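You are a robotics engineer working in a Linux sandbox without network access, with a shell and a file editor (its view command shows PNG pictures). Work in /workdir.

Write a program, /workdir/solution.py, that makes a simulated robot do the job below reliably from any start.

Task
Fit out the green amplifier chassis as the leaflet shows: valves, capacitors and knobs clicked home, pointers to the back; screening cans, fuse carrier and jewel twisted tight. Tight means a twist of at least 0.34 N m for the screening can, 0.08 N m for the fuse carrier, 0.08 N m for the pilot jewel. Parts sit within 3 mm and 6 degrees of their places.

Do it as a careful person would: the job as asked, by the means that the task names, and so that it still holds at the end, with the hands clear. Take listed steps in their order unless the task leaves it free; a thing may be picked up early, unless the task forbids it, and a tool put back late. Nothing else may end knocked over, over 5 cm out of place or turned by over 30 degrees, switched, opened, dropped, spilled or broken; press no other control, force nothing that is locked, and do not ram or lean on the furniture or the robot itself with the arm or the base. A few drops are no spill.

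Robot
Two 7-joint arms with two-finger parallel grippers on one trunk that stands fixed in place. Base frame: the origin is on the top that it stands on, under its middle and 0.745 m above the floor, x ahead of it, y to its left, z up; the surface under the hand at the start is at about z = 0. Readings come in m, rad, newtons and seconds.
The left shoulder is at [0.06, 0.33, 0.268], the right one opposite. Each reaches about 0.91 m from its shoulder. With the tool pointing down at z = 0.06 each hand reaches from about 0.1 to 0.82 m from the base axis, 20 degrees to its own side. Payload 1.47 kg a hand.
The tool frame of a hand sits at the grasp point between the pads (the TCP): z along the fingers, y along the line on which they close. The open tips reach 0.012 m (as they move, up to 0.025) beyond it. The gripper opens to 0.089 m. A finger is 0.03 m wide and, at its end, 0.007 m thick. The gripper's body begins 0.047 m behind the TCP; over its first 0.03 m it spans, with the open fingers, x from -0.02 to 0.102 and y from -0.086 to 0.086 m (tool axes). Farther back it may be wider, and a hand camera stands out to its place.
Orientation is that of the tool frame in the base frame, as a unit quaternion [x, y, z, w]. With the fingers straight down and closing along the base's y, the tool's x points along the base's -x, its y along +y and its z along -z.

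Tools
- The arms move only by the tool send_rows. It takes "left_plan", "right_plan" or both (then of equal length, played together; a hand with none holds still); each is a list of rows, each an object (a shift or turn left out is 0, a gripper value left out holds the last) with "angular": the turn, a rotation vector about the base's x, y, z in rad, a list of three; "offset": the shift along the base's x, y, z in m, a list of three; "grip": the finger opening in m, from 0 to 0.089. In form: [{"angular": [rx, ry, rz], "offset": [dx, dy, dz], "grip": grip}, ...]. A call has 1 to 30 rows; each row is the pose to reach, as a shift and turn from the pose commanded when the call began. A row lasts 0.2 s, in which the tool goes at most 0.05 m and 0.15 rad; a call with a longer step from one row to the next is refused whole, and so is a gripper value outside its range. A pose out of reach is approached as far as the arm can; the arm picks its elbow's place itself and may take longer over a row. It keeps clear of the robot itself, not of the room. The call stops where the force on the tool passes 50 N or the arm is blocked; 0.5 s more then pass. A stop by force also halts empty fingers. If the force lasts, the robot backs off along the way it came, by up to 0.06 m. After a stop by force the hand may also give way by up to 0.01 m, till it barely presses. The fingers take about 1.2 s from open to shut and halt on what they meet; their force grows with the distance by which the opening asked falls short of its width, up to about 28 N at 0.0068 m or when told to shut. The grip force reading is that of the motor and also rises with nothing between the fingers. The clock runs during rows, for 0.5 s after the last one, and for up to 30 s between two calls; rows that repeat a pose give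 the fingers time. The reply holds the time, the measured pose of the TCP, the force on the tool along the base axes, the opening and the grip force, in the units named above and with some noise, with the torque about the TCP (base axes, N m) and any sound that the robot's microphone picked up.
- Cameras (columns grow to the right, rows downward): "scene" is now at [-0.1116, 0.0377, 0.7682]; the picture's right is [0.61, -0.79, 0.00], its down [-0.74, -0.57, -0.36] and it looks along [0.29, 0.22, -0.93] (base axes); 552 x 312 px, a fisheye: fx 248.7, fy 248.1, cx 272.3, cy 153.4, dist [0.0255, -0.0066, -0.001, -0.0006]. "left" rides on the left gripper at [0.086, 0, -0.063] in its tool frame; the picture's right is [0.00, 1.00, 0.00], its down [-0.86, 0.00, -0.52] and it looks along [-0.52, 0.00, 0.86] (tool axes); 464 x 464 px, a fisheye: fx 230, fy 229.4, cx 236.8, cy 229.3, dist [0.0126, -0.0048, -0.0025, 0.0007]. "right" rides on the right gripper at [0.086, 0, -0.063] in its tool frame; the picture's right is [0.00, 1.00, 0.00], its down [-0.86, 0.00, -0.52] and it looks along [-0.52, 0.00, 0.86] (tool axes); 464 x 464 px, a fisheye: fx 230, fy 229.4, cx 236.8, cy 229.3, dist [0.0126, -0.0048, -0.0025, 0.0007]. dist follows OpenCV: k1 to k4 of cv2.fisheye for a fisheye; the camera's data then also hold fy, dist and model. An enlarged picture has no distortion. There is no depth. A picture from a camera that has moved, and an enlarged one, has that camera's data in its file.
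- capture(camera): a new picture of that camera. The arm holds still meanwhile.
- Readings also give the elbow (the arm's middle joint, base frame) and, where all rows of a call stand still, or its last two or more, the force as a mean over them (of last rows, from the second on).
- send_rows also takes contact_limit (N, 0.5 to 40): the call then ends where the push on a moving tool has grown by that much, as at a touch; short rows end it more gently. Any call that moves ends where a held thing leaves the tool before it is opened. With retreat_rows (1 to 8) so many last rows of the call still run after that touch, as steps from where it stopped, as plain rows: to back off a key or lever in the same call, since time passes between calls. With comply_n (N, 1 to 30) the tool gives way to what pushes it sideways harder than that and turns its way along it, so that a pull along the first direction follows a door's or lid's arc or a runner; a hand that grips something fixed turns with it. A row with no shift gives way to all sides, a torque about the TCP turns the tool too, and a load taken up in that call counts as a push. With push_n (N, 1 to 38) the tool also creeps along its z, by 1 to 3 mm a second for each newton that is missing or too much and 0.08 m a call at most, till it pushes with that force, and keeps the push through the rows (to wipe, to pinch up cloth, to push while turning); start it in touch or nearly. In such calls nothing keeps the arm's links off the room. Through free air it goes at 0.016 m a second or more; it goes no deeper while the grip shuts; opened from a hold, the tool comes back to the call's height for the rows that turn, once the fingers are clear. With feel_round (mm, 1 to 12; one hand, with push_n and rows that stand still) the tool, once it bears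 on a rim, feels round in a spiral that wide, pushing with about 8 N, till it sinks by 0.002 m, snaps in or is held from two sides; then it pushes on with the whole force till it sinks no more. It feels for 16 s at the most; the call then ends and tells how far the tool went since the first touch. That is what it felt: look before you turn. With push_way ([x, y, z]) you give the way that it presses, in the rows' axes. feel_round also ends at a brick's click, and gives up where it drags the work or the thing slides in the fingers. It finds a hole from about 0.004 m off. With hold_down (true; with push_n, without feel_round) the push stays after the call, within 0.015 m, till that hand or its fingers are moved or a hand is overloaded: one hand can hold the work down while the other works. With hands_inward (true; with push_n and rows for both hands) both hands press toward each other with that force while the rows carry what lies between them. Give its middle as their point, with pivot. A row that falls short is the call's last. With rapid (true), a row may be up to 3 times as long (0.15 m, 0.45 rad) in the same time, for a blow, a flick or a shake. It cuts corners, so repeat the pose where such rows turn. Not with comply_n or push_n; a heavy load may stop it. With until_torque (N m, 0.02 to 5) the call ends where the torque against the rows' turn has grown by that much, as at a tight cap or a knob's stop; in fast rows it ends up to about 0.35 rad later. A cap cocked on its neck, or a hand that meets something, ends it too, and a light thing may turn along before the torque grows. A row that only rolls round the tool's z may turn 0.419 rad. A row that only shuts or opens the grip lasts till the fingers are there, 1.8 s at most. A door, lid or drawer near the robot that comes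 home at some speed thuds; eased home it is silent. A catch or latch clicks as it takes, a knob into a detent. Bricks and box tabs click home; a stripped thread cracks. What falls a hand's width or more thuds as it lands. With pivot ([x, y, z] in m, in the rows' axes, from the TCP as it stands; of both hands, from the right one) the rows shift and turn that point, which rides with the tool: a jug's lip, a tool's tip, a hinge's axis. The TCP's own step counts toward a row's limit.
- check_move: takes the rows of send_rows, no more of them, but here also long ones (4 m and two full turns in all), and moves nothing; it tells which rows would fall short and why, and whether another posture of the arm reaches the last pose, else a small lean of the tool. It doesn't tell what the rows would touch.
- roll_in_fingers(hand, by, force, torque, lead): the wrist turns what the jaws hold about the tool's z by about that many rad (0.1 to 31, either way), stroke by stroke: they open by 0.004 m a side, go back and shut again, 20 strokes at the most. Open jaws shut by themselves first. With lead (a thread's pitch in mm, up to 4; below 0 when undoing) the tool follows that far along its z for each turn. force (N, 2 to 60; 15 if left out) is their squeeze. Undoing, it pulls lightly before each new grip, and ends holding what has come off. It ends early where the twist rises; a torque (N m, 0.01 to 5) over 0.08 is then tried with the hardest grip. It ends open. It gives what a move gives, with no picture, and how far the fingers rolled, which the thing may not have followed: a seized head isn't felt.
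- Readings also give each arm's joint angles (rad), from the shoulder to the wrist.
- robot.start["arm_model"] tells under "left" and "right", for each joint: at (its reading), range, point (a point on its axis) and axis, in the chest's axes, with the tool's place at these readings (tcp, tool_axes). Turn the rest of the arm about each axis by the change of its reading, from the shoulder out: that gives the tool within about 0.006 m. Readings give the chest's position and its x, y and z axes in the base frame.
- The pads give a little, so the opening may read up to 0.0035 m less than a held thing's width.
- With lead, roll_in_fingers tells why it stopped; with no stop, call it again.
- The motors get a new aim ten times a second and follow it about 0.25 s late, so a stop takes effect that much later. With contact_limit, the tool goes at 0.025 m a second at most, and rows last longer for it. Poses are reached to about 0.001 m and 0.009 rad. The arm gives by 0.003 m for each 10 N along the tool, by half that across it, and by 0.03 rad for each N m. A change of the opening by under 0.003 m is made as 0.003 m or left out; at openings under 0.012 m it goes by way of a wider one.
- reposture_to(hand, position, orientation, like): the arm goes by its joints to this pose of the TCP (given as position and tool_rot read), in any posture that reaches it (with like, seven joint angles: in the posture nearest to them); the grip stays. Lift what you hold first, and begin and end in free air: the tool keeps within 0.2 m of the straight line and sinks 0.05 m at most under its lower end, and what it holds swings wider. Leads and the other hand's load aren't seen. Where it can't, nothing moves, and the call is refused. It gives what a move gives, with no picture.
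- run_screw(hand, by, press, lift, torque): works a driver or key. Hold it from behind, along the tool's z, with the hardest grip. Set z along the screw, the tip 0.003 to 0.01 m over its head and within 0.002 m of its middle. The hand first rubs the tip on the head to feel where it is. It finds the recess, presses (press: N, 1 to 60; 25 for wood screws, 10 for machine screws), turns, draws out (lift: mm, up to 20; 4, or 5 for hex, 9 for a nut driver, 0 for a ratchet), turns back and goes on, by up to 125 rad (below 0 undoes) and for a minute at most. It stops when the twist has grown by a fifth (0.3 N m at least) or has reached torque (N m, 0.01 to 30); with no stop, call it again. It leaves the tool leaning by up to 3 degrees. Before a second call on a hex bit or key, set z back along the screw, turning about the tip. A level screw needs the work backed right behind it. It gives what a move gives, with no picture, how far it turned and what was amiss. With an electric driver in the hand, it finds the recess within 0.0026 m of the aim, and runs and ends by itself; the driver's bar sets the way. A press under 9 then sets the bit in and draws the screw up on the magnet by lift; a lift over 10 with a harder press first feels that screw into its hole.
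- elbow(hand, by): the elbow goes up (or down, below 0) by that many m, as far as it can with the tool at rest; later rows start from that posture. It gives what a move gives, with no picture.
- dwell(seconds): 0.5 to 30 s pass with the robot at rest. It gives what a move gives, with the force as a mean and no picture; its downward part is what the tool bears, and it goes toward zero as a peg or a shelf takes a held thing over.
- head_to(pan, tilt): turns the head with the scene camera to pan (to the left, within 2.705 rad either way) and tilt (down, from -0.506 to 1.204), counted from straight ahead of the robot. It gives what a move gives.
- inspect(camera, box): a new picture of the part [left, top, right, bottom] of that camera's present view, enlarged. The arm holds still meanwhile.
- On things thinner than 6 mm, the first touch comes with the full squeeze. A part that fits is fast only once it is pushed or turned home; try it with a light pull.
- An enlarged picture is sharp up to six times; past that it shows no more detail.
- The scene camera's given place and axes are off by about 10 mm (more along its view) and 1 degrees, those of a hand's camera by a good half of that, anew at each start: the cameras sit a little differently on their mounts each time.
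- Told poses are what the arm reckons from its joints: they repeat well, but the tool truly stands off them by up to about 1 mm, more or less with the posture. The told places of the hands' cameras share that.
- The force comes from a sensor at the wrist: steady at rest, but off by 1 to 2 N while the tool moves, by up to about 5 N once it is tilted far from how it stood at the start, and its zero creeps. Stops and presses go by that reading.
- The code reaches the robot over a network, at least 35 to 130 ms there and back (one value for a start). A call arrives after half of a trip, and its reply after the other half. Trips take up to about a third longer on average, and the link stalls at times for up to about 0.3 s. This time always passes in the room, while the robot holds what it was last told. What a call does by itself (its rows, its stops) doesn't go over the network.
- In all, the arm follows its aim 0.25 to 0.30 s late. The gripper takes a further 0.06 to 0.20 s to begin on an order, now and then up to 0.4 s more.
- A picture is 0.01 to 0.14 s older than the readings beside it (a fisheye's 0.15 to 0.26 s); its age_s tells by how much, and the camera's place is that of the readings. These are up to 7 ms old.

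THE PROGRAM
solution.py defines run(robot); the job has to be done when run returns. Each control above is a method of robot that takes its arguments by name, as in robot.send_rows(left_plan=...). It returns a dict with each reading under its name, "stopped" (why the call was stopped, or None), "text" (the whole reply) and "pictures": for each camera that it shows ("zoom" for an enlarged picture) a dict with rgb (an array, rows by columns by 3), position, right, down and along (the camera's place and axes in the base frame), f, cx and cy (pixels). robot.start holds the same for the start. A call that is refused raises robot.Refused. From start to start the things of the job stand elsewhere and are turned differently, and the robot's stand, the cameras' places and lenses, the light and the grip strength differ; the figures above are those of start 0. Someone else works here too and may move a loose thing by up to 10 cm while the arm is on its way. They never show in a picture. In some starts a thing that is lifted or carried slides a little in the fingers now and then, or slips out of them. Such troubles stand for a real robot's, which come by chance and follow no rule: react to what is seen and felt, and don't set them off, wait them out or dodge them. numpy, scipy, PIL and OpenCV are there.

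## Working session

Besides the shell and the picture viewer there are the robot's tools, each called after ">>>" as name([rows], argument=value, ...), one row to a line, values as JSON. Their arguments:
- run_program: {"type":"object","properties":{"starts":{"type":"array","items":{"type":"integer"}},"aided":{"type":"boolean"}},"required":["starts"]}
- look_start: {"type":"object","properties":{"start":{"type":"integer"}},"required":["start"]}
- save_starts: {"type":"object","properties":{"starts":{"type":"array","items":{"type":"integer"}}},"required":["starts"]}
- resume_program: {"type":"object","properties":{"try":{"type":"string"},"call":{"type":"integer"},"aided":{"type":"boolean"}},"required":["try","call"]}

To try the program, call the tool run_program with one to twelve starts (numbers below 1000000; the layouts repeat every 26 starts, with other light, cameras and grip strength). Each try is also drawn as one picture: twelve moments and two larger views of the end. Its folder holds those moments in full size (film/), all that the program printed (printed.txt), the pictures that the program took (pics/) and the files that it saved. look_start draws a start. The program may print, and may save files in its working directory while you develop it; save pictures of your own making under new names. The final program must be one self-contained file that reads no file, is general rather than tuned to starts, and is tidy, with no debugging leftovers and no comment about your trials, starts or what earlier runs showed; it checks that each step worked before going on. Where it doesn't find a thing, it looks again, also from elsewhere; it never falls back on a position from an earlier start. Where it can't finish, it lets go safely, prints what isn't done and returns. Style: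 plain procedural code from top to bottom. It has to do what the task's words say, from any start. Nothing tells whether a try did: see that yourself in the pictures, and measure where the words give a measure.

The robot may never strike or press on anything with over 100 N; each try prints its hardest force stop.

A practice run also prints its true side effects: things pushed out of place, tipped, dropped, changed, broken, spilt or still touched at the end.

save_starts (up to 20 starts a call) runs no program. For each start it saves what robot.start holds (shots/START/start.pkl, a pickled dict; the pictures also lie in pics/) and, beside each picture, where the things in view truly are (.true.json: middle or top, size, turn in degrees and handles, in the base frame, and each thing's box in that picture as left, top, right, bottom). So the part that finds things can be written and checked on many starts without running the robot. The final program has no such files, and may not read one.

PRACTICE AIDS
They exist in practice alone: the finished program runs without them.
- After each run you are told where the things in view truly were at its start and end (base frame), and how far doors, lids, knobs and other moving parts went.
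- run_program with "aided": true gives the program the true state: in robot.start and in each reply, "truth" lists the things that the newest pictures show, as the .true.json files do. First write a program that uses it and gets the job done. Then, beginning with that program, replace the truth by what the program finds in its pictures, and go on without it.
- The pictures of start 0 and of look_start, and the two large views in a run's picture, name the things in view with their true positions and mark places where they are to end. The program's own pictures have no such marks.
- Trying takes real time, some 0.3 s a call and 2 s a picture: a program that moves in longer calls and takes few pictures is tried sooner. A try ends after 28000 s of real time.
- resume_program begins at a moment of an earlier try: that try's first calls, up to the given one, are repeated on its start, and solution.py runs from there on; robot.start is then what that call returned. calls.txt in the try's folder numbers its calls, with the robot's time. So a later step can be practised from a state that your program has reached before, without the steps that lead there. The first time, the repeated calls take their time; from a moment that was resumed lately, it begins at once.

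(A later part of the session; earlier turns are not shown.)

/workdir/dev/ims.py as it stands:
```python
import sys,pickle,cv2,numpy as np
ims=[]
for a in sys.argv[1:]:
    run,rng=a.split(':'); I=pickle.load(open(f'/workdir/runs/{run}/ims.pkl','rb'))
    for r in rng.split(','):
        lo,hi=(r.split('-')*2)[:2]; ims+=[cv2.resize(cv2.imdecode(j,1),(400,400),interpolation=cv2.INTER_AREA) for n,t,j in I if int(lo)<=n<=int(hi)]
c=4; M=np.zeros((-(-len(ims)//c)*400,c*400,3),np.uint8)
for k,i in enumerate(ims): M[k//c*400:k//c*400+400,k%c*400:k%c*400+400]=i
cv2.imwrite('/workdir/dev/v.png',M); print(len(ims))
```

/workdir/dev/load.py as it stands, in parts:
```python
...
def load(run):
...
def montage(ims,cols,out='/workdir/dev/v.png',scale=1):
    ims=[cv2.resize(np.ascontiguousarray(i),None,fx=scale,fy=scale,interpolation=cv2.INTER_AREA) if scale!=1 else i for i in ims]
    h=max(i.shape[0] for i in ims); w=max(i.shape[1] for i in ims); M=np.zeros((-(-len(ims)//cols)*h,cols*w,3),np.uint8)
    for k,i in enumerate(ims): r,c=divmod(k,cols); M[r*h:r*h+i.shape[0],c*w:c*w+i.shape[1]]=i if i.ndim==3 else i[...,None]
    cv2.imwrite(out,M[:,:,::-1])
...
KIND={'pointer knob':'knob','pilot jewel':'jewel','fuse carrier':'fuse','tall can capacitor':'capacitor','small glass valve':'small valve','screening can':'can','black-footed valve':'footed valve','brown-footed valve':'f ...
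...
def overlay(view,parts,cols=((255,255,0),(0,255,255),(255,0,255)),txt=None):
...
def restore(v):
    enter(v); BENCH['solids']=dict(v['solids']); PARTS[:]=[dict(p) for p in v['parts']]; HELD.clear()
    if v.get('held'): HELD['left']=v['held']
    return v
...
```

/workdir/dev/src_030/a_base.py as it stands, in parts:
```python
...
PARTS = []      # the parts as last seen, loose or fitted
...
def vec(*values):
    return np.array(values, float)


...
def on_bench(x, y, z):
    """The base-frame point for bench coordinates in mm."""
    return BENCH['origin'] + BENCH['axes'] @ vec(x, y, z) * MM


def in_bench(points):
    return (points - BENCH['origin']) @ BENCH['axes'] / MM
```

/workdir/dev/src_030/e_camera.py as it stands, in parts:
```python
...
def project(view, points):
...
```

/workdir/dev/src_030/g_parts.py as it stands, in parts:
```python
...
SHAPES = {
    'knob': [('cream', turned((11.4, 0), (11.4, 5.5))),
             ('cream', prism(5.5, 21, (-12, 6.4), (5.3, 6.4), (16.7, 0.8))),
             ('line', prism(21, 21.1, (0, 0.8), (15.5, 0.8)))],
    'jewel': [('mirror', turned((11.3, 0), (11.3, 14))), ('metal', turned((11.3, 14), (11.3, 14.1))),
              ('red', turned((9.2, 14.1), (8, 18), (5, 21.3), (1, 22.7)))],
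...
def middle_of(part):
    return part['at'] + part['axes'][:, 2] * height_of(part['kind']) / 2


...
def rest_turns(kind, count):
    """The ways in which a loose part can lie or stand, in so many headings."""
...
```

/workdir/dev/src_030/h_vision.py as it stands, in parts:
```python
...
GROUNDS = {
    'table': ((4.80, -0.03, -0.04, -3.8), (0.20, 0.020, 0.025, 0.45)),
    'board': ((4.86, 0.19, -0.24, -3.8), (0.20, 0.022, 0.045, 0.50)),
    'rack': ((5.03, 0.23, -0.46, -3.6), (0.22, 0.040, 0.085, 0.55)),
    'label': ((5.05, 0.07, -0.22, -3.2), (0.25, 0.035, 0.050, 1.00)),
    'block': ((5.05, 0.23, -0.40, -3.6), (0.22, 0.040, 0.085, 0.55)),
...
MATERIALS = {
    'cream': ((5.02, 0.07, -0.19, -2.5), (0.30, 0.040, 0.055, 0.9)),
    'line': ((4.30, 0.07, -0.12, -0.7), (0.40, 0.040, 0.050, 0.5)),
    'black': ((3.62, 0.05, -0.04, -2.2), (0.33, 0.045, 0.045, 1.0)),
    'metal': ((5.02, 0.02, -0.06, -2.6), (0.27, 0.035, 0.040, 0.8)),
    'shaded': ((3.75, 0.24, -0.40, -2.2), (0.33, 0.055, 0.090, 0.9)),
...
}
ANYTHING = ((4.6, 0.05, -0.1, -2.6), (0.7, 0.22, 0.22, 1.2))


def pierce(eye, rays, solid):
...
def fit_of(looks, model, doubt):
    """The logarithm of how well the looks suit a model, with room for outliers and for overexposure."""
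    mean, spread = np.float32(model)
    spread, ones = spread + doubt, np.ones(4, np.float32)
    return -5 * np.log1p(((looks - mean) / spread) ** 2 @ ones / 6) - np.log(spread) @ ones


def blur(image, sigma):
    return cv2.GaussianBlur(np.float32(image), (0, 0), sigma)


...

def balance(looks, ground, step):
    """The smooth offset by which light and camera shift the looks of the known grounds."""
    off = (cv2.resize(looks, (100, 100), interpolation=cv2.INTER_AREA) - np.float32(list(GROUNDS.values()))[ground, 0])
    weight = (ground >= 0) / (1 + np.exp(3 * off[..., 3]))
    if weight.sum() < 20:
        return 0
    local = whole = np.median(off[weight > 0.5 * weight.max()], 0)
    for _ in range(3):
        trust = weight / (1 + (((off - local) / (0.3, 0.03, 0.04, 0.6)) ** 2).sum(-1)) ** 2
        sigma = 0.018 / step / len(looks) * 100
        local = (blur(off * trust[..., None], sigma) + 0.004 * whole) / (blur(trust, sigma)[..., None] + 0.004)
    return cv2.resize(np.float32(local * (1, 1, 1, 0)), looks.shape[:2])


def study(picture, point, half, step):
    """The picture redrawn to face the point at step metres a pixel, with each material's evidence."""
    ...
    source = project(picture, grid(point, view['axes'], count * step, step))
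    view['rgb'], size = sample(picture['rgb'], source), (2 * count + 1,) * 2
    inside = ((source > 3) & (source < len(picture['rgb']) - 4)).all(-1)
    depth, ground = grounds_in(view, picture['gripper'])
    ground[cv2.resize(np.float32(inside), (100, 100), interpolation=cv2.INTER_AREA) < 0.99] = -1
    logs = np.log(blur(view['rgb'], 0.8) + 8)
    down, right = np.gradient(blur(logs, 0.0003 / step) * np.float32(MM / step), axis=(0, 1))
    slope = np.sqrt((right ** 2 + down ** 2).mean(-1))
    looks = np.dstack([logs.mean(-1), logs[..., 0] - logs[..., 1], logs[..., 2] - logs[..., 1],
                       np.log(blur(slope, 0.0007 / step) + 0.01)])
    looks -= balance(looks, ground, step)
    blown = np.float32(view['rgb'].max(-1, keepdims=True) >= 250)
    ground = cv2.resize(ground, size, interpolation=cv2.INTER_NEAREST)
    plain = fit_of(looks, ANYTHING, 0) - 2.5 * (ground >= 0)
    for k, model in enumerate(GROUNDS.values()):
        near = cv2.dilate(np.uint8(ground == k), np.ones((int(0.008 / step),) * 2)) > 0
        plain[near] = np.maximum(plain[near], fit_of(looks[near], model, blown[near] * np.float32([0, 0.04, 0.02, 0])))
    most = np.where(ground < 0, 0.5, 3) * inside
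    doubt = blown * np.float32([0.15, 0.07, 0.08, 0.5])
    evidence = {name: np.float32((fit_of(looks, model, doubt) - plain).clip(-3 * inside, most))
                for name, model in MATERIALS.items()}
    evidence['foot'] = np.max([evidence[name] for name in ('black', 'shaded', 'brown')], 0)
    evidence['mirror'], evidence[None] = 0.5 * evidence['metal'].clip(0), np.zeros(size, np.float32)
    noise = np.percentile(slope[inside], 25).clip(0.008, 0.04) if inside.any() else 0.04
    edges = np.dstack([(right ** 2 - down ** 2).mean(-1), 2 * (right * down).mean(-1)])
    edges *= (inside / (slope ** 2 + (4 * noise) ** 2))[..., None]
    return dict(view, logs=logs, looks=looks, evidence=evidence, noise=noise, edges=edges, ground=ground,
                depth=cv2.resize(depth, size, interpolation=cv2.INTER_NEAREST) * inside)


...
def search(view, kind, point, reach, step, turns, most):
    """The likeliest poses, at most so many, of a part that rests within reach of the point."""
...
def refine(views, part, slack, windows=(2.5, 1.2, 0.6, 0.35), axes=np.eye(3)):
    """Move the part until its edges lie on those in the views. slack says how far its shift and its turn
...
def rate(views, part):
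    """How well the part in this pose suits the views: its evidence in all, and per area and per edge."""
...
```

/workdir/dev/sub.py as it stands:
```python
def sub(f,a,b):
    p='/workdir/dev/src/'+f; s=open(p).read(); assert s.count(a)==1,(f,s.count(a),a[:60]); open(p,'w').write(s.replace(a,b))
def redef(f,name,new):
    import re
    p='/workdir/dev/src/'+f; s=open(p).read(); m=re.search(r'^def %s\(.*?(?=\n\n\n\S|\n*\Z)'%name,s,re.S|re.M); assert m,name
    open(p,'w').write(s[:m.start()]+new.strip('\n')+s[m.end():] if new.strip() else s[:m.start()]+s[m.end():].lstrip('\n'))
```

```bash
cd /workdir; cat > dev/t62.py <<'EOF'
import pickle,numpy as np,sys
E=pickle.load(open('/workdir/dev/exf0.pkl','rb'))+pickle.load(open('/workdir/dev/exf1.pkl','rb'))
def line(e):
    rv=max(e['rivals'].items(),key=lambda k:k[1][0],default=None)
    return '%s %s %4d %s m %.2f sc %d per %s vis %s rv %s%s%s'%('R' if e['real'] else 'P',e['run'][1:].replace('start',''),e['n'],e['at'].astype(int).tolist(),e['merit'],e['score'],[round(float(p[0]),1) for p in e['per']],[round(v,1) for v in e['vis']],'%s %.2f m%.1f'%(rv[0][:4],rv[1][0]/max(e['score'],1),rv[1][1]) if rv else '',' racked' if e['racked'] else '',' FIXED' if e['fixed'] else '')
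for kind in sorted({e['kind'] for e in E}):
    R=[e for e in E if e['kind']==kind and e['real']]; P=[e for e in E if e['kind']==kind and not e['real'] and not e['fixed']]
    ratio=lambda e:max([r[0] for r in e['rivals'].values()],default=0)/max(e['score'],1)
    print('==',kind,len(R),len(P),'real rival ratio max',sorted([round(float(ratio(e)),2) for e in R])[-4:],'min vis',min(round(np.max(e['vis']),2) for e in R),'t %.1f'%np.mean([e['t'] for e in R]))
    for e in sorted(R,key=lambda e:e['merit'])[:4]: print('  ',line(e))
    for e in sorted(R,key=ratio)[-1:]: print('  r',line(e))
    for e in sorted(P,key=lambda e:-max(e['merit']+0.5,*[p[0] for p in e['per']]))[:11]: print('  ',line(e))
EOF
python3 dev/t62.py | cut -c1-150
```

```text
== can 70 20 real rival ratio max [0.69, 0.73, 0.86, 1.69] min vis 0.81 t 0.3
   R 32_75  338 [238, 71, 47] m -1.36 sc 696 per [-0.9, -1.6] vis [1.0, 1.0] rv smal 1.69 m-0.8
   R 32_52  934 [300, 51, 27] m 0.03 sc 2698 per [1.2, -0.3, -1.7, 0.5] vis [1.0, 1.0, 1.0, 1.0] rv smal 0.53 m-1.1
   R 32_52  917 [300, 51, 27] m 0.33 sc 3480 per [0.2, 0.2, 0.2] vis [1.0, 1.0, 1.0] rv smal 0.58 m-0.8
   R 32_75  382 [240, 70, 47] m 0.39 sc 2834 per [1.5, -0.9, 0.8] vis [1.0, 1.0, 1.0] rv smal 0.56 m-0.8
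  r R 32_75  338 [238, 71, 47] m -1.36 sc 696 per [-0.9, -1.6] vis [1.0, 1.0] rv smal 1.69 m-0.8
   P 30_29  792 [318, 71, 27] m 1.21 sc 4543 per [1.4, 0.7, 1.1, 1.0] vis [1.0, 1.0, 1.0, 1.0] rv foot 2.05 m1.4
   P 30_29  845 [315, 71, 27] m 1.13 sc 4478 per [1.4, 0.6, 1.1, 0.9] vis [1.0, 1.0, 1.0, 1.0] rv foot 2.11 m1.4
   P 30_29  733 [-60, -312, 17] m 1.07 sc 4263 per [1.3, 0.9, 1.4, 0.6] vis [1.0, 1.0, 1.0, 1.0] rv foot 2.04 m1.4
   P 31_29  549 [-134, -237, 15] m 1.02 sc 4235 per [1.1, 0.7, 1.1] vis [1.0, 1.0, 1.0] rv foot 2.00 m1.3
   P 31_29  533 [-133, -238, 15] m 0.85 sc 4059 per [1.2, 0.5, 1.1, 0.5] vis [1.0, 1.0, 1.0, 1.0] rv foot 2.08 m1.3
   P 30_29  763 [-101, -271, 48] m 0.40 sc 2611 per [0.6, 0.6, 0.3, 0.3] vis [1.0, 1.0, 1.0, 1.0] rv smal 0.39 m-0.7
   P 32_75  286 [-193, 197, 2] m -0.06 sc 3991 per [-0.1, 0.3, -0.4, 0.2] vis [0.9, 0.7, 0.9, 0.6] rv smal 0.23 m-1.4
   P 24_7  399 [-177, 198, 8] m -0.21 sc 1557 per [-0.0, -0.4, 0.2, -0.9] vis [0.4, 0.5, 0.6, 0.3] rv 
   P 24_7  253 [-176, 197, 8] m -0.24 sc 1598 per [-0.1, -0.2, -0.1, -1.0] vis [0.6, 0.5, 0.6, 0.3] rv 
   P 24_7  413 [-1, 196, 10] m -0.34 sc 1613 per [-0.4, -0.2, -0.4, -0.4] vis [0.5, 0.5, 0.5, 0.6] rv 
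   P 24_7  240 [-1, 196, 13] m -0.38 sc 1540 per [0.0, -0.9, -0.4, -0.3] vis [0.6, 0.4, 0.5, 0.5] rv smal -0.07 m-1.9
== capacitor 13 0 real rival ratio max [0.04, 0.1, 0.17, 0.17] min vis 0.93 t 0.3
   R 30_47  461 [281, 52, 47] m 0.84 sc 4613 per [0.4, 0.9] vis [1.0, 1.0] rv smal 0.17 m-1.2
   R 32_35  191 [-295, 191, 17] m 0.98 sc 8935 per [1.3, 0.6] vis [1.0, 1.0] rv can -0.26 m-3.5
   R 32_53  206 [-396, 88, 29] m 1.32 sc 8055 per [1.4, 1.3] vis [1.0, 1.0] rv foot 0.17 m-1.3
   R 26_39  211 [-246, 117, 29] m 1.32 sc 8177 per [1.3, 1.3] vis [1.0, 1.0] rv smal 0.04 m-2.1
  r R 30_47  461 [281, 52, 47] m 0.84 sc 4613 per [0.4, 0.9] vis [1.0, 1.0] rv smal 0.17 m-1.2
== footed valve 16 1 real rival ratio max [0.54, 0.56, 0.63, 0.66] min vis 1.0 t 0.4
   R 32_53  311 [-326, -141, 25] m 0.46 sc 6221 per [0.0, 0.8] vis [1.0, 1.0] rv can 0.48 m0.8
   R 30_46  195 [-350, 143, 23] m 0.95 sc 7186 per [1.1, 0.7] vis [1.0, 1.0] rv can 0.25 m-0.5
   R 26_36  182 [-291, -5, 60] m 1.00 sc 3800 per [1.3, 0.8] vis [1.0, 0.9] rv smal 0.38 m-0.4 racked
   R 26_41  120 [-133, -155, 28] m 1.10 sc 9100 per [1.3, 0.9] vis [1.0, 1.0] rv can 0.46 m0.5
  r R 24_5  701 [-179, -226, 16] m 1.35 sc 8410 per [1.4, 1.3] vis [1.0, 1.0] rv can 0.66 m1.0
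   P 32_53  188 [-327, -136, 27] m 0.44 sc 5186 per [0.1, 0.9] vis [1.0, 1.0] rv can 0.57 m0.4
== fuse 14 2 real rival ratio max [0.49, 0.5, 0.6, 0.71] min vis 1.0 t 0.5
   R 32_52  108 [270, -57, 23] m 1.07 sc 1724 per [1.5, -0.1] vis [1.0, 1.0] rv smal 0.19 m-1.9
   R 31_29  364 [-13, -300, 11] m 1.32 sc 2692 per [1.4, 1.2] vis [1.0, 1.0] rv can 0.71 m0.3
   R 30_47  371 [207, -204, 16] m 1.40 sc 2738 per [1.5, 1.3] vis [1.0, 1.0] rv can 0.17 m-1.3
   R 30_28  106 [374, -49, 24] m 1.42 sc 2470 per [1.4, 1.4] vis [1.0, 1.0] rv foot 0.49 m-0.8
  r R 31_29  364 [-13, -300, 11] m 1.32 sc 2692 per [1.4, 1.2] vis [1.0, 1.0] rv can 0.71 m0.3
   P 32_53  182 [-313, -168, 20] m 0.91 sc 1687 per [1.1, -0.1] vis [1.0, 1.0] rv foot 4.01 m1.3
   P 32_53  700 [-308, -169, 12] m 0.65 sc 1639 per [0.9, 0.3] vis [1.0, 1.0] rv foot 5.48 m1.3
== jewel 3 0 real rival ratio max [-0.49, 0.1, 0.16] min vis 1.0 t 0.4
   R 30_30  138 [423, 11, 11] m 0.92 sc 1498 per [1.2, 0.1] vis [1.0, 1.0] rv smal 0.16 m-2.0
   R 26_44  153 [390, -42, 24] m 1.11 sc 2079 per [1.5, 0.6] vis [1.0, 1.0] rv smal -0.49 m-3.6
   R 30_30  348 [440, 50, 13] m 1.12 sc 2152 per [1.2, 1.1] vis [1.0, 1.0] rv smal 0.10 m-2.0
  r R 30_30  138 [423, 11, 11] m 0.92 sc 1498 per [1.2, 0.1] vis [1.0, 1.0] rv smal 0.16 m-2.0
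== knob 34 10 real rival ratio max [0.38, 0.45, 0.56, 1.08] min vis 0.95 t 0.4
   R 32_52  120 [295, 62, 22] m -0.55 sc 1099 per [1.5, -2.1, -1.4, -0.8] vis [1.0, 1.0, 1.0, 1.0] rv smal 1.08 m-1.1
   R 26_39  166 [396, 13, 22] m 0.92 sc 2333 per [1.4, 0.4] vis [1.0, 1.0] rv smal 0.08 m-2.1
   R 26_27  150 [433, 15, 9] m 1.27 sc 3129 per [1.4, 1.2] vis [1.0, 1.0] rv smal 0.17 m-1.8
   R 26_36  325 [-5, -52, 71] m 1.31 sc 2586 per [1.3, 1.3] vis [1.0, 1.0] rv smal 0.27 m-1.4
  r R 32_52  120 [295, 62, 22] m -0.55 sc 1099 per [1.5, -2.1, -1.4, -0.8] vis [1.0, 1.0, 1.0, 1.0] rv smal 1.08 m-1.1
   P 32_53  164 [-112, -149, 21] m 1.12 sc 2385 per [1.2, 0.6] vis [1.0, 1.0] rv foot 3.30 m1.4
   P 32_52  165 [-231, -130, 23] m 0.71 sc 2746 per [0.7] vis [1.0] rv foot 3.47 m1.1
   P 32_53  368 [-111, -151, 20] m 0.65 sc 1811 per [0.7, 0.6] vis [1.0, 1.0] rv foot 5.09 m1.3
   P 23_1  172 [-341, -128, 25] m -0.83 sc 654 per [0.7, -1.6, -1.4] vis [1.0, 1.0, 1.0] rv foot 10.87 m1.4
   P 32_52  367 [-190, 194, 7] m 0.14 sc 564 per [-0.0, 0.2] vis [0.2, 0.3] rv can 2.61 m0.6
   P 32_37  229 [-215, 203, 8] m 0.12 sc 782 per [-0.2, 0.2, 0.3] vis [0.4, 0.4, 0.4] rv capa 7.12 m1.4
   P 23_7  181 [-297, -78, 37] m -1.13 sc 525 per [0.2, -2.3, -1.2, -2.4] vis [1.0, 1.0, 1.0, 1.0] rv smal 3.38 m-0.6
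   P 32_52  241 [-12, 194, 8] m -0.79 sc 502 per [-0.9, -1.2, -0.3, -0.4] vis [0.7, 0.6, 0.4, 0.3] rv can 2.62 m-0.9
   P 32_52  250 [192, 193, 9] m -1.03 sc 472 per [-1.0, -1.1, -1.0] vis [0.5, 0.6, 0.5] rv can 2.02 m-1.3
   P 32_52  220 [-194, 193, 11] m -1.18 sc 404 per [-1.2, -1.2, -1.1] vis [0.7, 0.7, 0.7] rv can 3.72 m-0.0
== small valve 42 9 real rival ratio max [-0.56, -0.06, 0.56, 1.25] min vis 1.0 t 0.4
   R 24_2  174 [-223, -5, 49] m 0.33 sc 1352 per [1.3, 0.1, 0.3, 0.0] vis [1.0, 0.9, 1.0, 0.9] rv can -2.39 m-3.8 racked
   R 24_2  367 [-223, -5, 49] m 0.35 sc 1336 per [1.3, 0.3, 0.3, -0.1] vis [1.0, 0.9, 1.0, 0.9] rv can -2.35 m-3.8 racked
   R 24_3  193 [-223, -5, 49] m 0.45 sc 1432 per [1.4, -0.0, 0.8, -0.1] vis [1.0, 0.9, 1.0, 0.9] rv can -2.29 m-3.7 racked
   R 24_1  187 [-223, -5, 49] m 0.51 sc 1424 per [1.4, 0.3, 0.4, 0.2] vis [1.0, 0.9, 1.0, 0.9] rv can -2.17 m-3.7 racked
  r R 26_26  193 [-223, -75, 49] m 0.68 sc 1442 per [1.3, -0.0] vis [1.0, 0.9] rv foot 1.25 m-0.9 racked
   P 23_1  150 [-122, -121, 23] m 0.14 sc 2003 per [0.1] vis [1.0] rv foot 3.45 m1.4
   P 24_1  196 [-122, -124, 22] m 0.02 sc 1999 per [0.0] vis [1.0] rv foot 3.77 m1.4
   P 23_6  134 [-108, -127, 22] m -0.01 sc 2129 per [-0.0] vis [1.0] rv foot 3.44 m1.4
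   P 23_5  114 [154, -117, 18] m -0.07 sc 2538 per [0.0, -0.1] vis [1.0, 1.0] rv can 2.12 m1.3
   P 23_6  131 [-115, -124, 22] m -0.13 sc 1781 per [-0.1] vis [1.0] rv foot 3.88 m1.4
   P 23_5  225 [-346, 33, 24] m -0.18 sc 3405 per [-0.2] vis [1.0] rv foot 3.18 m1.3
   P 23_7  206 [-288, -82, 55] m -0.44 sc 1856 per [-0.1, -0.4, -0.3, -1.2] vis [1.0, 1.0, 1.0, 1.0] rv can -0.24 m-1.2
   P 23_5  203 [-42, -112, 27] m -0.57 sc 1319 per [-0.6] vis [1.0] rv foot 4.25 m1.3
   P 23_7  194 [-284, -80, 57] m -0.63 sc 1589 per [-0.3, -0.1, -1.7, -1.4] vis [1.0, 1.0, 1.0, 1.0] rv can 0.00 m-1.0
```

```bash
cd /workdir; cat > dev/t63.py <<'EOF'
exec(open('/workdir/dev/load.py').read())
run,name=sys.argv[1],sys.argv[2]; L=load(run); ims=[]
kind=[k for n,k in KIND.items() if name in n][0]
ns=sorted({v['n'] for v in L if v['tag']=='tile'})[:int(sys.argv[3])]
for n in ns:
    T=[v for v in L if v['tag']=='tile' and v['n']==n]; restore(T[0]); PARTS[:]=[p for p in PARTS if p.get('fitted')]
    for t in T[0]['truth']:
        if name not in t['name']: continue
        c=vec(*t['centre']); v=min(T,key=lambda v:np.linalg.norm((v['point']-c)[:2])); point=v['point']
        view=study(v,point,0.135,0.0005)
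        poses=search(view,kind,point,0.092,0.002,rest_turns(kind,24),4)
        fits=[rate([view],refine([view],p,(0.01,0.01,0.002,0.1,0.1,0.3))) for p in poses]
        print(n,in_bench(c).round(),t['tilt'],'tile',in_bench(point).round()[:2],'eye',in_bench(v['eye']).round(),[('d%.0f'%(np.linalg.norm((middle_of(f)-c)[:2])*1000),round(p['score']),round(f['score']),round(float(f['colour']),2),round(float(f['sharp']),2)) for p,f in zip(poses,fits)][:3])
        u=project(view,c).astype(int); im=overlay(view,fits); ev=np.uint8((view['evidence'][SHAPES[kind][1][0]]+3)*42)
        pad=lambda a:cv2.copyMakeBorder(a,100,100,100,100,0)[u[1]:u[1]+200,u[0]:u[0]+200]
        ims+=[pad(im),pad(ev)]
montage(ims,8)
EOF
OMP_NUM_THREADS=1 python3 dev/t63.py 032_start52 knob 2 | cut -c1-200
```

```text
101 [345. 151.   9.] 107 tile [375. 125.] eye [369. 131. 375.] [('d113', 2065, 2354, 2.67, 0.61), ('d116', 1444, 1798, 2.52, 0.43), ('d107', 957, 1285, 1.56, 0.53)]
101 [294.  60.  23.] 0 tile [250.   0.] eye [369. 131. 375.] [('d55', 1590, 2402, 2.68, 0.45), ('d41', 1570, 2010, 2.04, 0.54), ('d2', 1497, 2285, 1.21, 0.88)]
101 [397.  57.  23.] 0 tile [375.   0.] eye [369. 131. 375.] [('d32', 2359, 2782, 2.58, 0.72), ('d80', 2019, 2568, 2.45, 0.67), ('d63', 1690, 2237, 2.55, 0.53)]
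101 [ 261. -189.    9.] 100 tile [ 250. -250.] eye [ 129. -190.  375.] [('d75', 566, -279, 0.64, 0.17), ('d105', 473, 241, 0.41, 0.48), ('d64', 459, -108, 0.65, 0.3)]
340 [345. 151.   9.] 107 tile [375. 125.] eye [320.  10. 338.] [('d3', 2647, 2939, 2.48, 0.92), ('d106', 2162, 2152, 1.44, 0.75), ('d108', 2130, 3265, 2.78, 0.75)]
340 [294.  60.  23.] 0 tile [250. 125.] eye [320.  10. 338.] [('d2', 2084, 1864, 1.59, 0.65), ('d35', 1998, 3629, 2.86, 0.7), ('d97', 1277, 1396, 1.49, 0.65)]
340 [397.  57.  23.] 0 tile [375. 125.] eye [320.  10. 338.] [('d107', 2647, 2939, 2.48, 0.92), ('d103', 2162, 2152, 1.44, 0.75), ('d28', 2130, 3265, 2.78, 0.75)]
340 [ 261. -189.    9.] 100 tile [ 250. -250.] eye [ 104. -252.  366.] [('d57', 617, 577, 1.08, 0.41), ('d37', 609, 546, 1.08, 0.41), ('d46', 608, 570, 1.11, 0.4)]
```

View /workdir/dev/v.png

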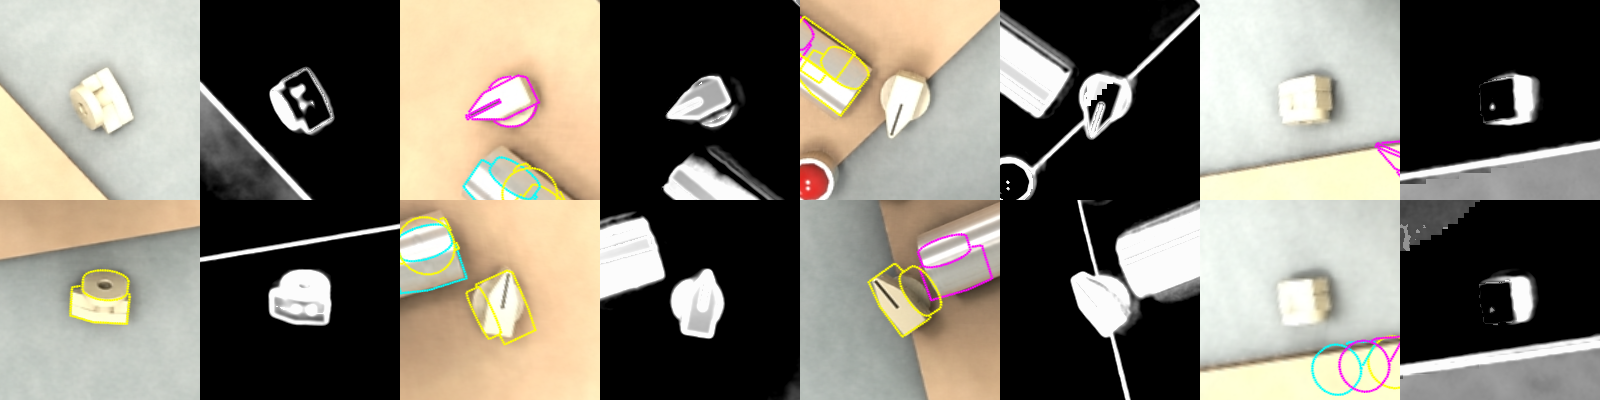

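```bash
cd /workdir; grep -E 'knob \[ ?2[56][0-9]\. +-1[89]' runs/026_start26/dbg.txt runs/022_start0/dbg.txt | sed -E 's/ +/ /g' | cut -c1-170; N=$(grep -E 'examine . knob \[ ?2[56][0-9]\. +-1[89]' runs/026_start26/dbg.txt | awk '{print $1}' | head -4| tr '\n' ',' | sed 's/,$//'); python3 dev/ims.py 026_start26:$N; cat > dev/t64.py <<'EOF'
exec(open('/workdir/dev/load.py').read())
import os
for f in sorted(glob.glob('/workdir/runs/0[23]*/log.pkl')):
    run=f.split('/')[-2]
    if run<'022': continue
    L=pickle.load(open(f,'rb')); T=[v for v in L if v['tag']=='tile'][:45:3]
    if not T: continue
    I=np.array([cv2.imdecode(v['png'],1)[::8,::8].reshape(-1,3) for v in T]).reshape(-1,3)
    print(run[1:].replace('start',''),'%.0f/%.0f/%d'%(100*(I.max(1)>=250).mean(),100*(I[:,1]>=250).mean(),np.median(I[:,1])),end=' | ')
EOF
python3 dev/t64.py
```

```text
runs/026_start26/dbg.txt: 129 138.9 examine 0 knob [ 258. -189. 10.] sc 3267 col 2.92 sh 0.94 err [0.9 0.6 0.5] tilt 100/100
runs/026_start26/dbg.txt: 132 143.3 examine 1 knob [ 258. -190. 9.] sc 6301 col 2.85 sh 0.93 err [ 0.4 0.4 -0.6] tilt 100/100
runs/026_start26/dbg.txt: 336 464.4 rest plan knob [ 258. -190. 9.] cost 2.6 -> [240. 90. 23.] [-0.7 0.7 0. ]
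runs/026_start26/dbg.txt: 342 473.8 before knob [ 259. -189. 9.] sc 3175 col 2.72 sh 0.95 err [ 0.4 0. -0.6] tilt 100/100 shift [ 0.1 -0.4 0. ]
runs/022_start0/dbg.txt: 104 95.6 examine 0 knob [ 257. -188. 10.] sc 2956 col 2.79 sh 0.90 err [1.2 0.9 1.1] tilt 100/100
runs/022_start0/dbg.txt: 107 99.7 examine 1 knob [ 259. -188. 10.] sc 6272 col 2.87 sh 0.94 err [0.4 0. 0.2] tilt 100/100
runs/022_start0/dbg.txt: 386 502.1 rest plan knob [ 259. -188. 10.] cost 2.8 -> [460. 130. 11.] [-0.7 0.7 0. ]
runs/022_start0/dbg.txt: 392 507.8 rest plan knob [ 259. -188. 10.] cost 2.6 -> [240. 70. 23.] [-0.7 0.7 0. ]
runs/022_start0/dbg.txt: 395 507.8 rest plan knob [ 259. -188. 10.] cost 2.6 -> [460. 110. 11.] [-0.4 0.9 0. ]
runs/022_start0/dbg.txt: 398 507.8 rest plan knob [ 259. -188. 10.] cost 2.6 -> [260. 90. 23.] [-0.7 0.7 0. ]
runs/022_start0/dbg.txt: 401 507.8 rest plan knob [ 259. -188. 10.] cost 2.6 -> [460. 110. 11.] [-0.4 0.9 0. ]
runs/022_start0/dbg.txt: 404 507.8 rest plan knob [ 259. -188. 10.] cost 2.6 -> [240. 70. 23.] [-0.7 0.7 0. ]
runs/022_start0/dbg.txt: 407 507.8 rest plan knob [ 259. -188. 10.] cost 2.6 -> [240. 70. 23.] [-0.7 0.7 0. ]
runs/022_start0/dbg.txt: 410 507.8 rest plan knob [ 259. -188. 10.] cost 2.7 -> [460. 130. 11.] [-0.4 0.9 0. ]
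runs/022_start0/dbg.txt: 413 507.8 rest plan knob [ 259. -188. 10.] cost 2.6 -> [240. 70. 23.] [-0.7 0.7 0. ]
runs/022_start0/dbg.txt: 416 507.8 rest plan knob [ 259. -188. 10.] cost 2.6 -> [240. 50. 23.] [-0.7 0.7 0. ]
runs/022_start0/dbg.txt: 419 507.8 rest plan knob [ 259. -188. 10.] cost 2.6 -> [460. 110. 11.] [-0.4 0.9 0. ]
runs/022_start0/dbg.txt: 422 507.8 rest plan knob [ 259. -188. 10.] cost 2.6 -> [260. 90. 23.] [-0.7 0.7 0. ]
2
22_0 0/0/131 | 22_10 5/3/140 | 22_21 0/0/125 | 22_4 1/0/120 | 23_1 2/1/143 | 23_3 0/0/127 | 23_5 0/0/121 | 23_6 0/0/131 | 23_7 0/0/130 | 23_8 3/2/125 | 24_1 2/1/143 | 24_11 0/0/140 | 24_13 0/0/132 | 24_2 0/0/138 | 24_3 0/0/128 | 24_5 0/0/119 | 24_7 0/0/137 | 24_9 1/1/143 | 26_26 0/0/131 | 26_27 4/2/156 | 26_32 0/0/143 | 26_34 2/0/113 | 26_36 0/0/124 | 26_38 1/1/136 | 26_39 2/2/140 | 26_40 0/0/127 | 26_41 0/0/130 | 26_42 3/2/133 | 26_43 0/0/122 | 26_44 0/0/120 | 30_28 2/1/137 | 30_29 1/0/132 | 30_30 0/0/111 | 30_31 0/0/131 | 30_33 9/4/161 | 30_45 1/1/141 | 30_46 0/0/120 | 30_47 0/0/126 | 30_48 1/0/138 | 30_49 0/0/138 | 30_50 2/0/116 | 30_51 1/1/139 | 31_29 1/0/133 | 31_49 0/0/137 | 32_29 1/0/133 | 32_35 4/1/153 | 32_37 0/0/152 | 32_49 0/0/138 | 32_52 15/8/160 | 32_53 1/0/136 | 32_54 3/1/154 | 32_55 0/0/121 | 32_56 3/0/140 | 32_57 3/1/133 | 32_58 0/0/120 | 32_75 0/0/129 | 
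```

View /workdir/dev/v.png

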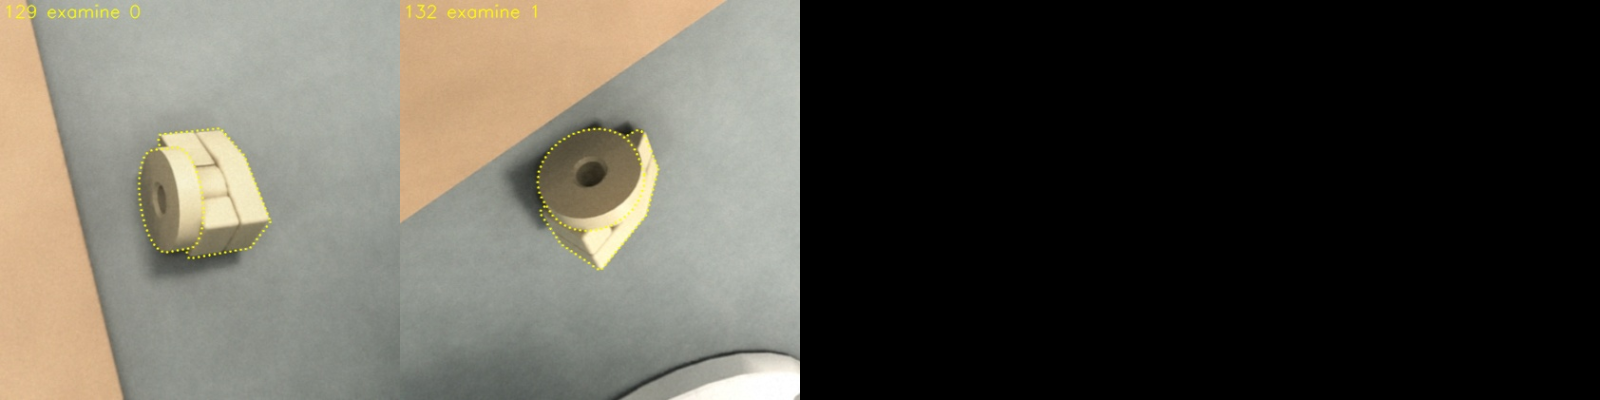

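```bash
cd /workdir; cp -r dev/src dev/src_032; cat > dev/t65.py <<'EOF'
# survey recall under extra gain
exec(open('/workdir/dev/load.py').read())
import os
if os.environ.get('OLD'): exec(open('/workdir/dev/src_032/h_vision.py').read())
target=float(sys.argv[1]); most=int(sys.argv[2]); kinds=sys.argv[3].split(','); runs=sys.argv[4:]; res=[]
for run in runs:
    L=load(run); n=min(v['n'] for v in L if v['tag']=='tile'); T=[v for v in L if v['tag']=='tile' and v['n']==n]; restore(T[0]); PARTS[:]=[]
    gain=max(1,target/np.median([v['rgb'][::8,::8,1] for v in T[::3]]))
    for t in T[0]['truth']:
        kind=KIND.get(t['name'])
        if kind not in kinds: continue
        c=vec(*t['centre']); best=(0,0,0,0)
        for v in T:
            if np.abs(in_bench(v['point'])-in_bench(c))[:2].max()>80: continue
            point=v['point']; view=study(dict(v,rgb=np.uint8((v['rgb']*gain).clip(0,255))),point,0.135,0.0005)
            for k,p in enumerate(search(view,kind,point,0.092,0.002,rest_turns(kind,24),most)):
                if p['score']>200 and np.linalg.norm((middle_of(p)-c)[:2])<0.015:
                    f=rate([view],refine([view],p,(0.01,0.01,0.002,0.1,0.1,0.3))); best=max(best,(round(f['score']),round(float(f['colour']),2),round(float(f['sharp']),2),k))
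        res.append((kind,best)); 
        if best[0]<900 or best[1]<0.5 or best[2]<0.5: print(run,kind,'g%.2f'%gain,in_bench(c).round(),t['tilt'],best)
for kind in kinds:
    R=[b for k,b in res if k==kind]; print(kind,len(R),'found',sum(b[0]>400 and b[1]>0.4 and b[2]>0.4 for b in R),'score pct',np.percentile([b[0] for b in R],[5,25,50]).round(),'rank max',max(b[3] for b in R))
EOF
python3 - <<'EOF'
exec(open('/workdir/dev/sub.py').read())
sub('h_vision.py','''        plain[near] = np.maximum(plain[near], fit_of(looks[near], model, blown[near] * np.float32([0, 0.04, 0.02, 0])))
''','''        glare = 60 * (view['rgb'][near, 1] >= 250) * (looks[near, 0] - model[0][0] - 0.03).clip(0)
        suits = fit_of(looks[near], model, blown[near] * np.float32([0, 0.04, 0.02, 0])) - glare
        plain[near] = np.maximum(plain[near], suits)
''')
EOF
export OMP_NUM_THREADS=1; R="032_start52 032_start53 032_start54 032_start55 032_start56 032_start57 032_start58 032_start35 032_start37 030_start33 030_start45 030_start46 030_start47 030_start48"; (OLD=1 python3 dev/t65.py 185 10 knob,can,jewel,fuse $R > dev/a.txt 2>&1 & python3 dev/t65.py 185 10 knob,can,jewel,fuse $R > dev/b.txt 2>&1; wait); tail -4 dev/a.txt; echo; tail -40 dev/b.txt | cut -c1-120
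```

```text
knob 56 found 39 score pct [   0. 1411. 1704.] rank max 9
can 42 found 35 score pct [  46. 3510. 5164.] rank max 1
jewel 5 found 5 score pct [2770. 2888. 2976.] rank max 0
fuse 14 found 13 score pct [ 927. 2224. 2516.] rank max 0

032_start52 can g1.16 [344.  39.  27.] 90 (503, -0.56, 0.87, 5)
032_start52 knob g1.16 [345. 151.   9.] 107 (0, 0, 0, 0)
032_start52 knob g1.16 [ 261. -189.    9.] 100 (1709, 2.92, 0.41, 1)
032_start52 fuse g1.16 [269. -57.  24.] 90 (0, 0, 0, 0)
032_start53 can g1.36 [280. -49.  27.] 90 (0, 0, 0, 0)
032_start53 fuse g1.36 [233. -94.  24.] 90 (1426, 0.49, 0.92, 0)
032_start55 knob g1.53 [283. -42.  23.] 0 (1699, 0.43, 0.9, 2)
032_start56 can g1.32 [176.   5.  27.] 90 (3367, 0.48, 0.96, 0)
032_start56 knob g1.32 [299. -27.  23.] 0 (1749, 0.49, 0.91, 4)
032_start57 knob g1.39 [300. -11.  23.] 0 (1581, 0.09, 0.88, 6)
032_start57 knob g1.39 [391.  23.  23.] 0 (0, 0, 0, 0)
032_start57 knob g1.39 [ 370. -181.    9.] 100 (0, 0, 0, 0)
032_start35 knob g1.21 [241. 107.  23.] 0 (0, 0, 0, 0)
030_start45 can g1.31 [218. -41.  27.] 90 (1918, 0.04, 0.85, 0)
030_start46 can g1.54 [275.  18.  27.] 90 (2056, -0.02, 0.9, 0)
030_start47 knob g1.47 [285. 114.  23.] 0 (0, 0, 0, 0)
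knob 56 found 50 score pct [   0. 1748. 2260.] rank max 6
can 42 found 38 score pct [1011. 4838. 6018.] rank max 5
jewel 5 found 5 score pct [2770. 2891. 2995.] rank max 0
fuse 14 found 13 score pct [ 927. 2233. 2516.] rank max 0
```

```bash
cd /workdir; cat > dev/t66.py <<'EOF'
exec(open('/workdir/dev/load.py').read())
ims=[]
for a in sys.argv[1:]:
    run,kind,gain,x,y=a.split(','); L=load(run); n=min(v['n'] for v in L if v['tag']=='tile'); T=[v for v in L if v['tag']=='tile' and v['n']==n]; restore(T[0]); PARTS[:]=[]
    c=on_bench(float(x),float(y),15); v=min(T,key=lambda v:np.linalg.norm(v['point']-c)); point=v['point']
    view=study(dict(v,rgb=np.uint8((v['rgb']*float(gain)).clip(0,255))),point,0.135,0.0005)
    P=search(view,kind,point,0.092,0.002,rest_turns(kind,24),10); print(a,[round(p['score']) for p in P])
    ev=np.uint8((view['evidence'][SHAPES[kind][1][0]]+3)*42)
    ims+=[overlay(view,P),ev]
montage(ims,4,scale=0.7)
EOF
OMP_NUM_THREADS=1 python3 dev/t66.py 032_start52,knob,1.16,345,151 032_start52,fuse,1.16,269,-57 032_start57,knob,1.39,391,23 032_start57,knob,1.39,370,-181 032_start35,knob,1.21,241,107 032_start53,can,1.36,280,-49
```

```text
032_start52,knob,1.16,345,151 [1763, 1238, 919, 783, 671, 651, 606, 581, 533, 523]
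032_start52,fuse,1.16,269,-57 []
032_start57,knob,1.39,391,23 [1469, 1430, 1427, 1345, 1174, 1154, 1139, 1065, 945, 926]
032_start57,knob,1.39,370,-181 [1821, 1587, 1475, 1436, 1152, 1119, 1040, 911, 892, 784]
032_start35,knob,1.21,241,107 [1452, 1433, 1418, 1357, 1322, 1314, 1307, 1299, 1276, 1252]
032_start53,can,1.36,280,-49 []
```

View /workdir/dev/v.png

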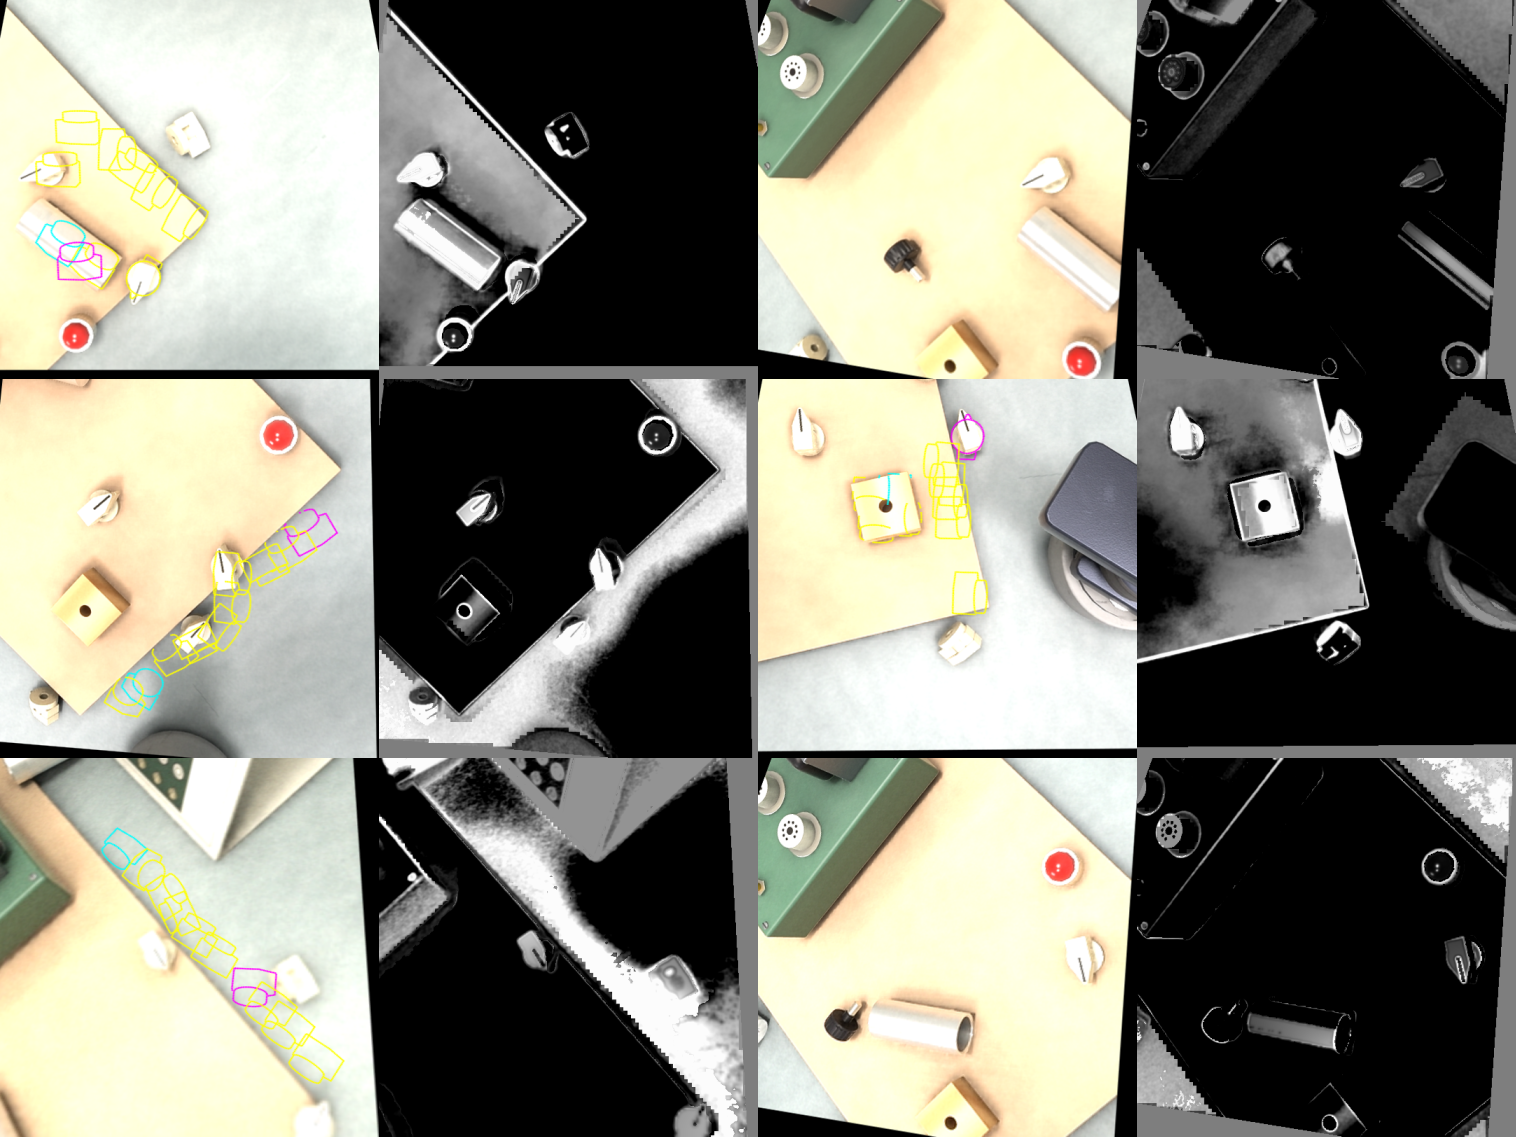

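```bash
cd /workdir; python3 - <<'EOF'
exec(open('/workdir/dev/sub.py').read())
F='h_vision.py'
sub(F,'''ANYTHING = ((4.6, 0.05, -0.1, -2.6), (0.7, 0.22, 0.22, 1.2))
''','''ANYTHING = ((4.6, 0.05, -0.1, -2.6), (0.7, 0.22, 0.22, 1.2))
TO_LOOKS = np.float32([[1 / 3, 1, 0], [1 / 3, -1, -1], [1 / 3, 0, 1]])
''')
redef(F,'fit_of','''def deviation(looks, burnt, mean):
    """How the looks differ from a mean. A burnt-out colour is taken to be as bright as the others suggest."""
    off, some = looks - np.float32(mean), burnt.any(-1)
    colours = off[some, :3] @ np.linalg.inv(TO_LOOKS)
    off[some, :3] = np.where(burnt[some], colours.max(-1, keepdims=True), colours) @ TO_LOOKS
    return off


def fit_of(looks, burnt, model, glare=0):
    """The logarithm of how well the looks suit a model, with room for outliers. With glare, a burnt-out
    pixel may hardly be brighter than the model."""
    off, spread = deviation(looks, burnt, model[0]), np.float32(model[1])
    fit = -5 * np.log1p(off ** 2 @ spread ** -2 / 6) - np.log(spread).sum()
    return fit + burnt[..., :2] @ np.log(spread[1:3] / 0.1) - glare * burnt[..., 1] * (off[..., 0] - 0.05).clip(0)
''')
sub(F,'''def balance(looks, ground, step):''','''def balance(looks, burnt, ground, step):''')
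sub(F,'''    off = (cv2.resize(looks, (100, 100), interpolation=cv2.INTER_AREA) - np.float32(list(GROUNDS.values()))[ground, 0])
''','''    coarse, burnt = (cv2.resize(np.float32(image), (100, 100), interpolation=cv2.INTER_AREA) for image in (looks, burnt))
    off = deviation(coarse, burnt > 0.5, np.float32(list(GROUNDS.values()))[ground, 0])
''')
s=open('/workdir/dev/src/'+F).read()
a=s.index("    looks = np.dstack([logs.mean(-1)"); b=s.index("    evidence['foot']")
s=s[:a]+'''    looks, burnt = np.dstack([logs @ TO_LOOKS, np.log(blur(slope, 0.0007 / step) + 0.01)]), view['rgb'] >= 250
    looks -= balance(looks, burnt, ground, step)
    ground = cv2.resize(ground, size, interpolation=cv2.INTER_NEAREST)
    plain = fit_of(looks, burnt, ANYTHING) - 2.5 * (ground >= 0)
    for k, model in enumerate(GROUNDS.values()):
        near = cv2.dilate(np.uint8(ground == k), np.ones((int(0.008 / step),) * 2)) > 0
        plain[near] = np.maximum(plain[near], fit_of(looks[near], burnt[near], model, 60))
    most = np.where(ground < 0, 0.5, 3) * inside
    evidence = {name: np.float32((fit_of(looks, burnt, model) - plain).clip(-3 * inside, most))
                for name, model in MATERIALS.items()}
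'''+s[b:]
open('/workdir/dev/src/'+F,'w').write(s)
EOF
OMP_NUM_THREADS=1 python3 dev/t66.py 032_start52,knob,1.16,345,151 032_start52,fuse,1.16,269,-57 032_start57,knob,1.39,391,23 032_start57,knob,1.39,370,-181 032_start35,knob,1.21,241,107 032_start53,can,1.36,280,-49
```

```text
032_start52,knob,1.16,345,151 [1508, 958, 883, 570, 431, 415, 154]
032_start52,fuse,1.16,269,-57 [1511]
032_start57,knob,1.39,391,23 [2028, 1656, 1620, 4]
032_start57,knob,1.39,370,-181 [1343, 803, 407, 211, 60]
032_start35,knob,1.21,241,107 [1700, 550, 488, 270, 60, 47, 44]
032_start53,can,1.36,280,-49 [2420, 581, 498]
```

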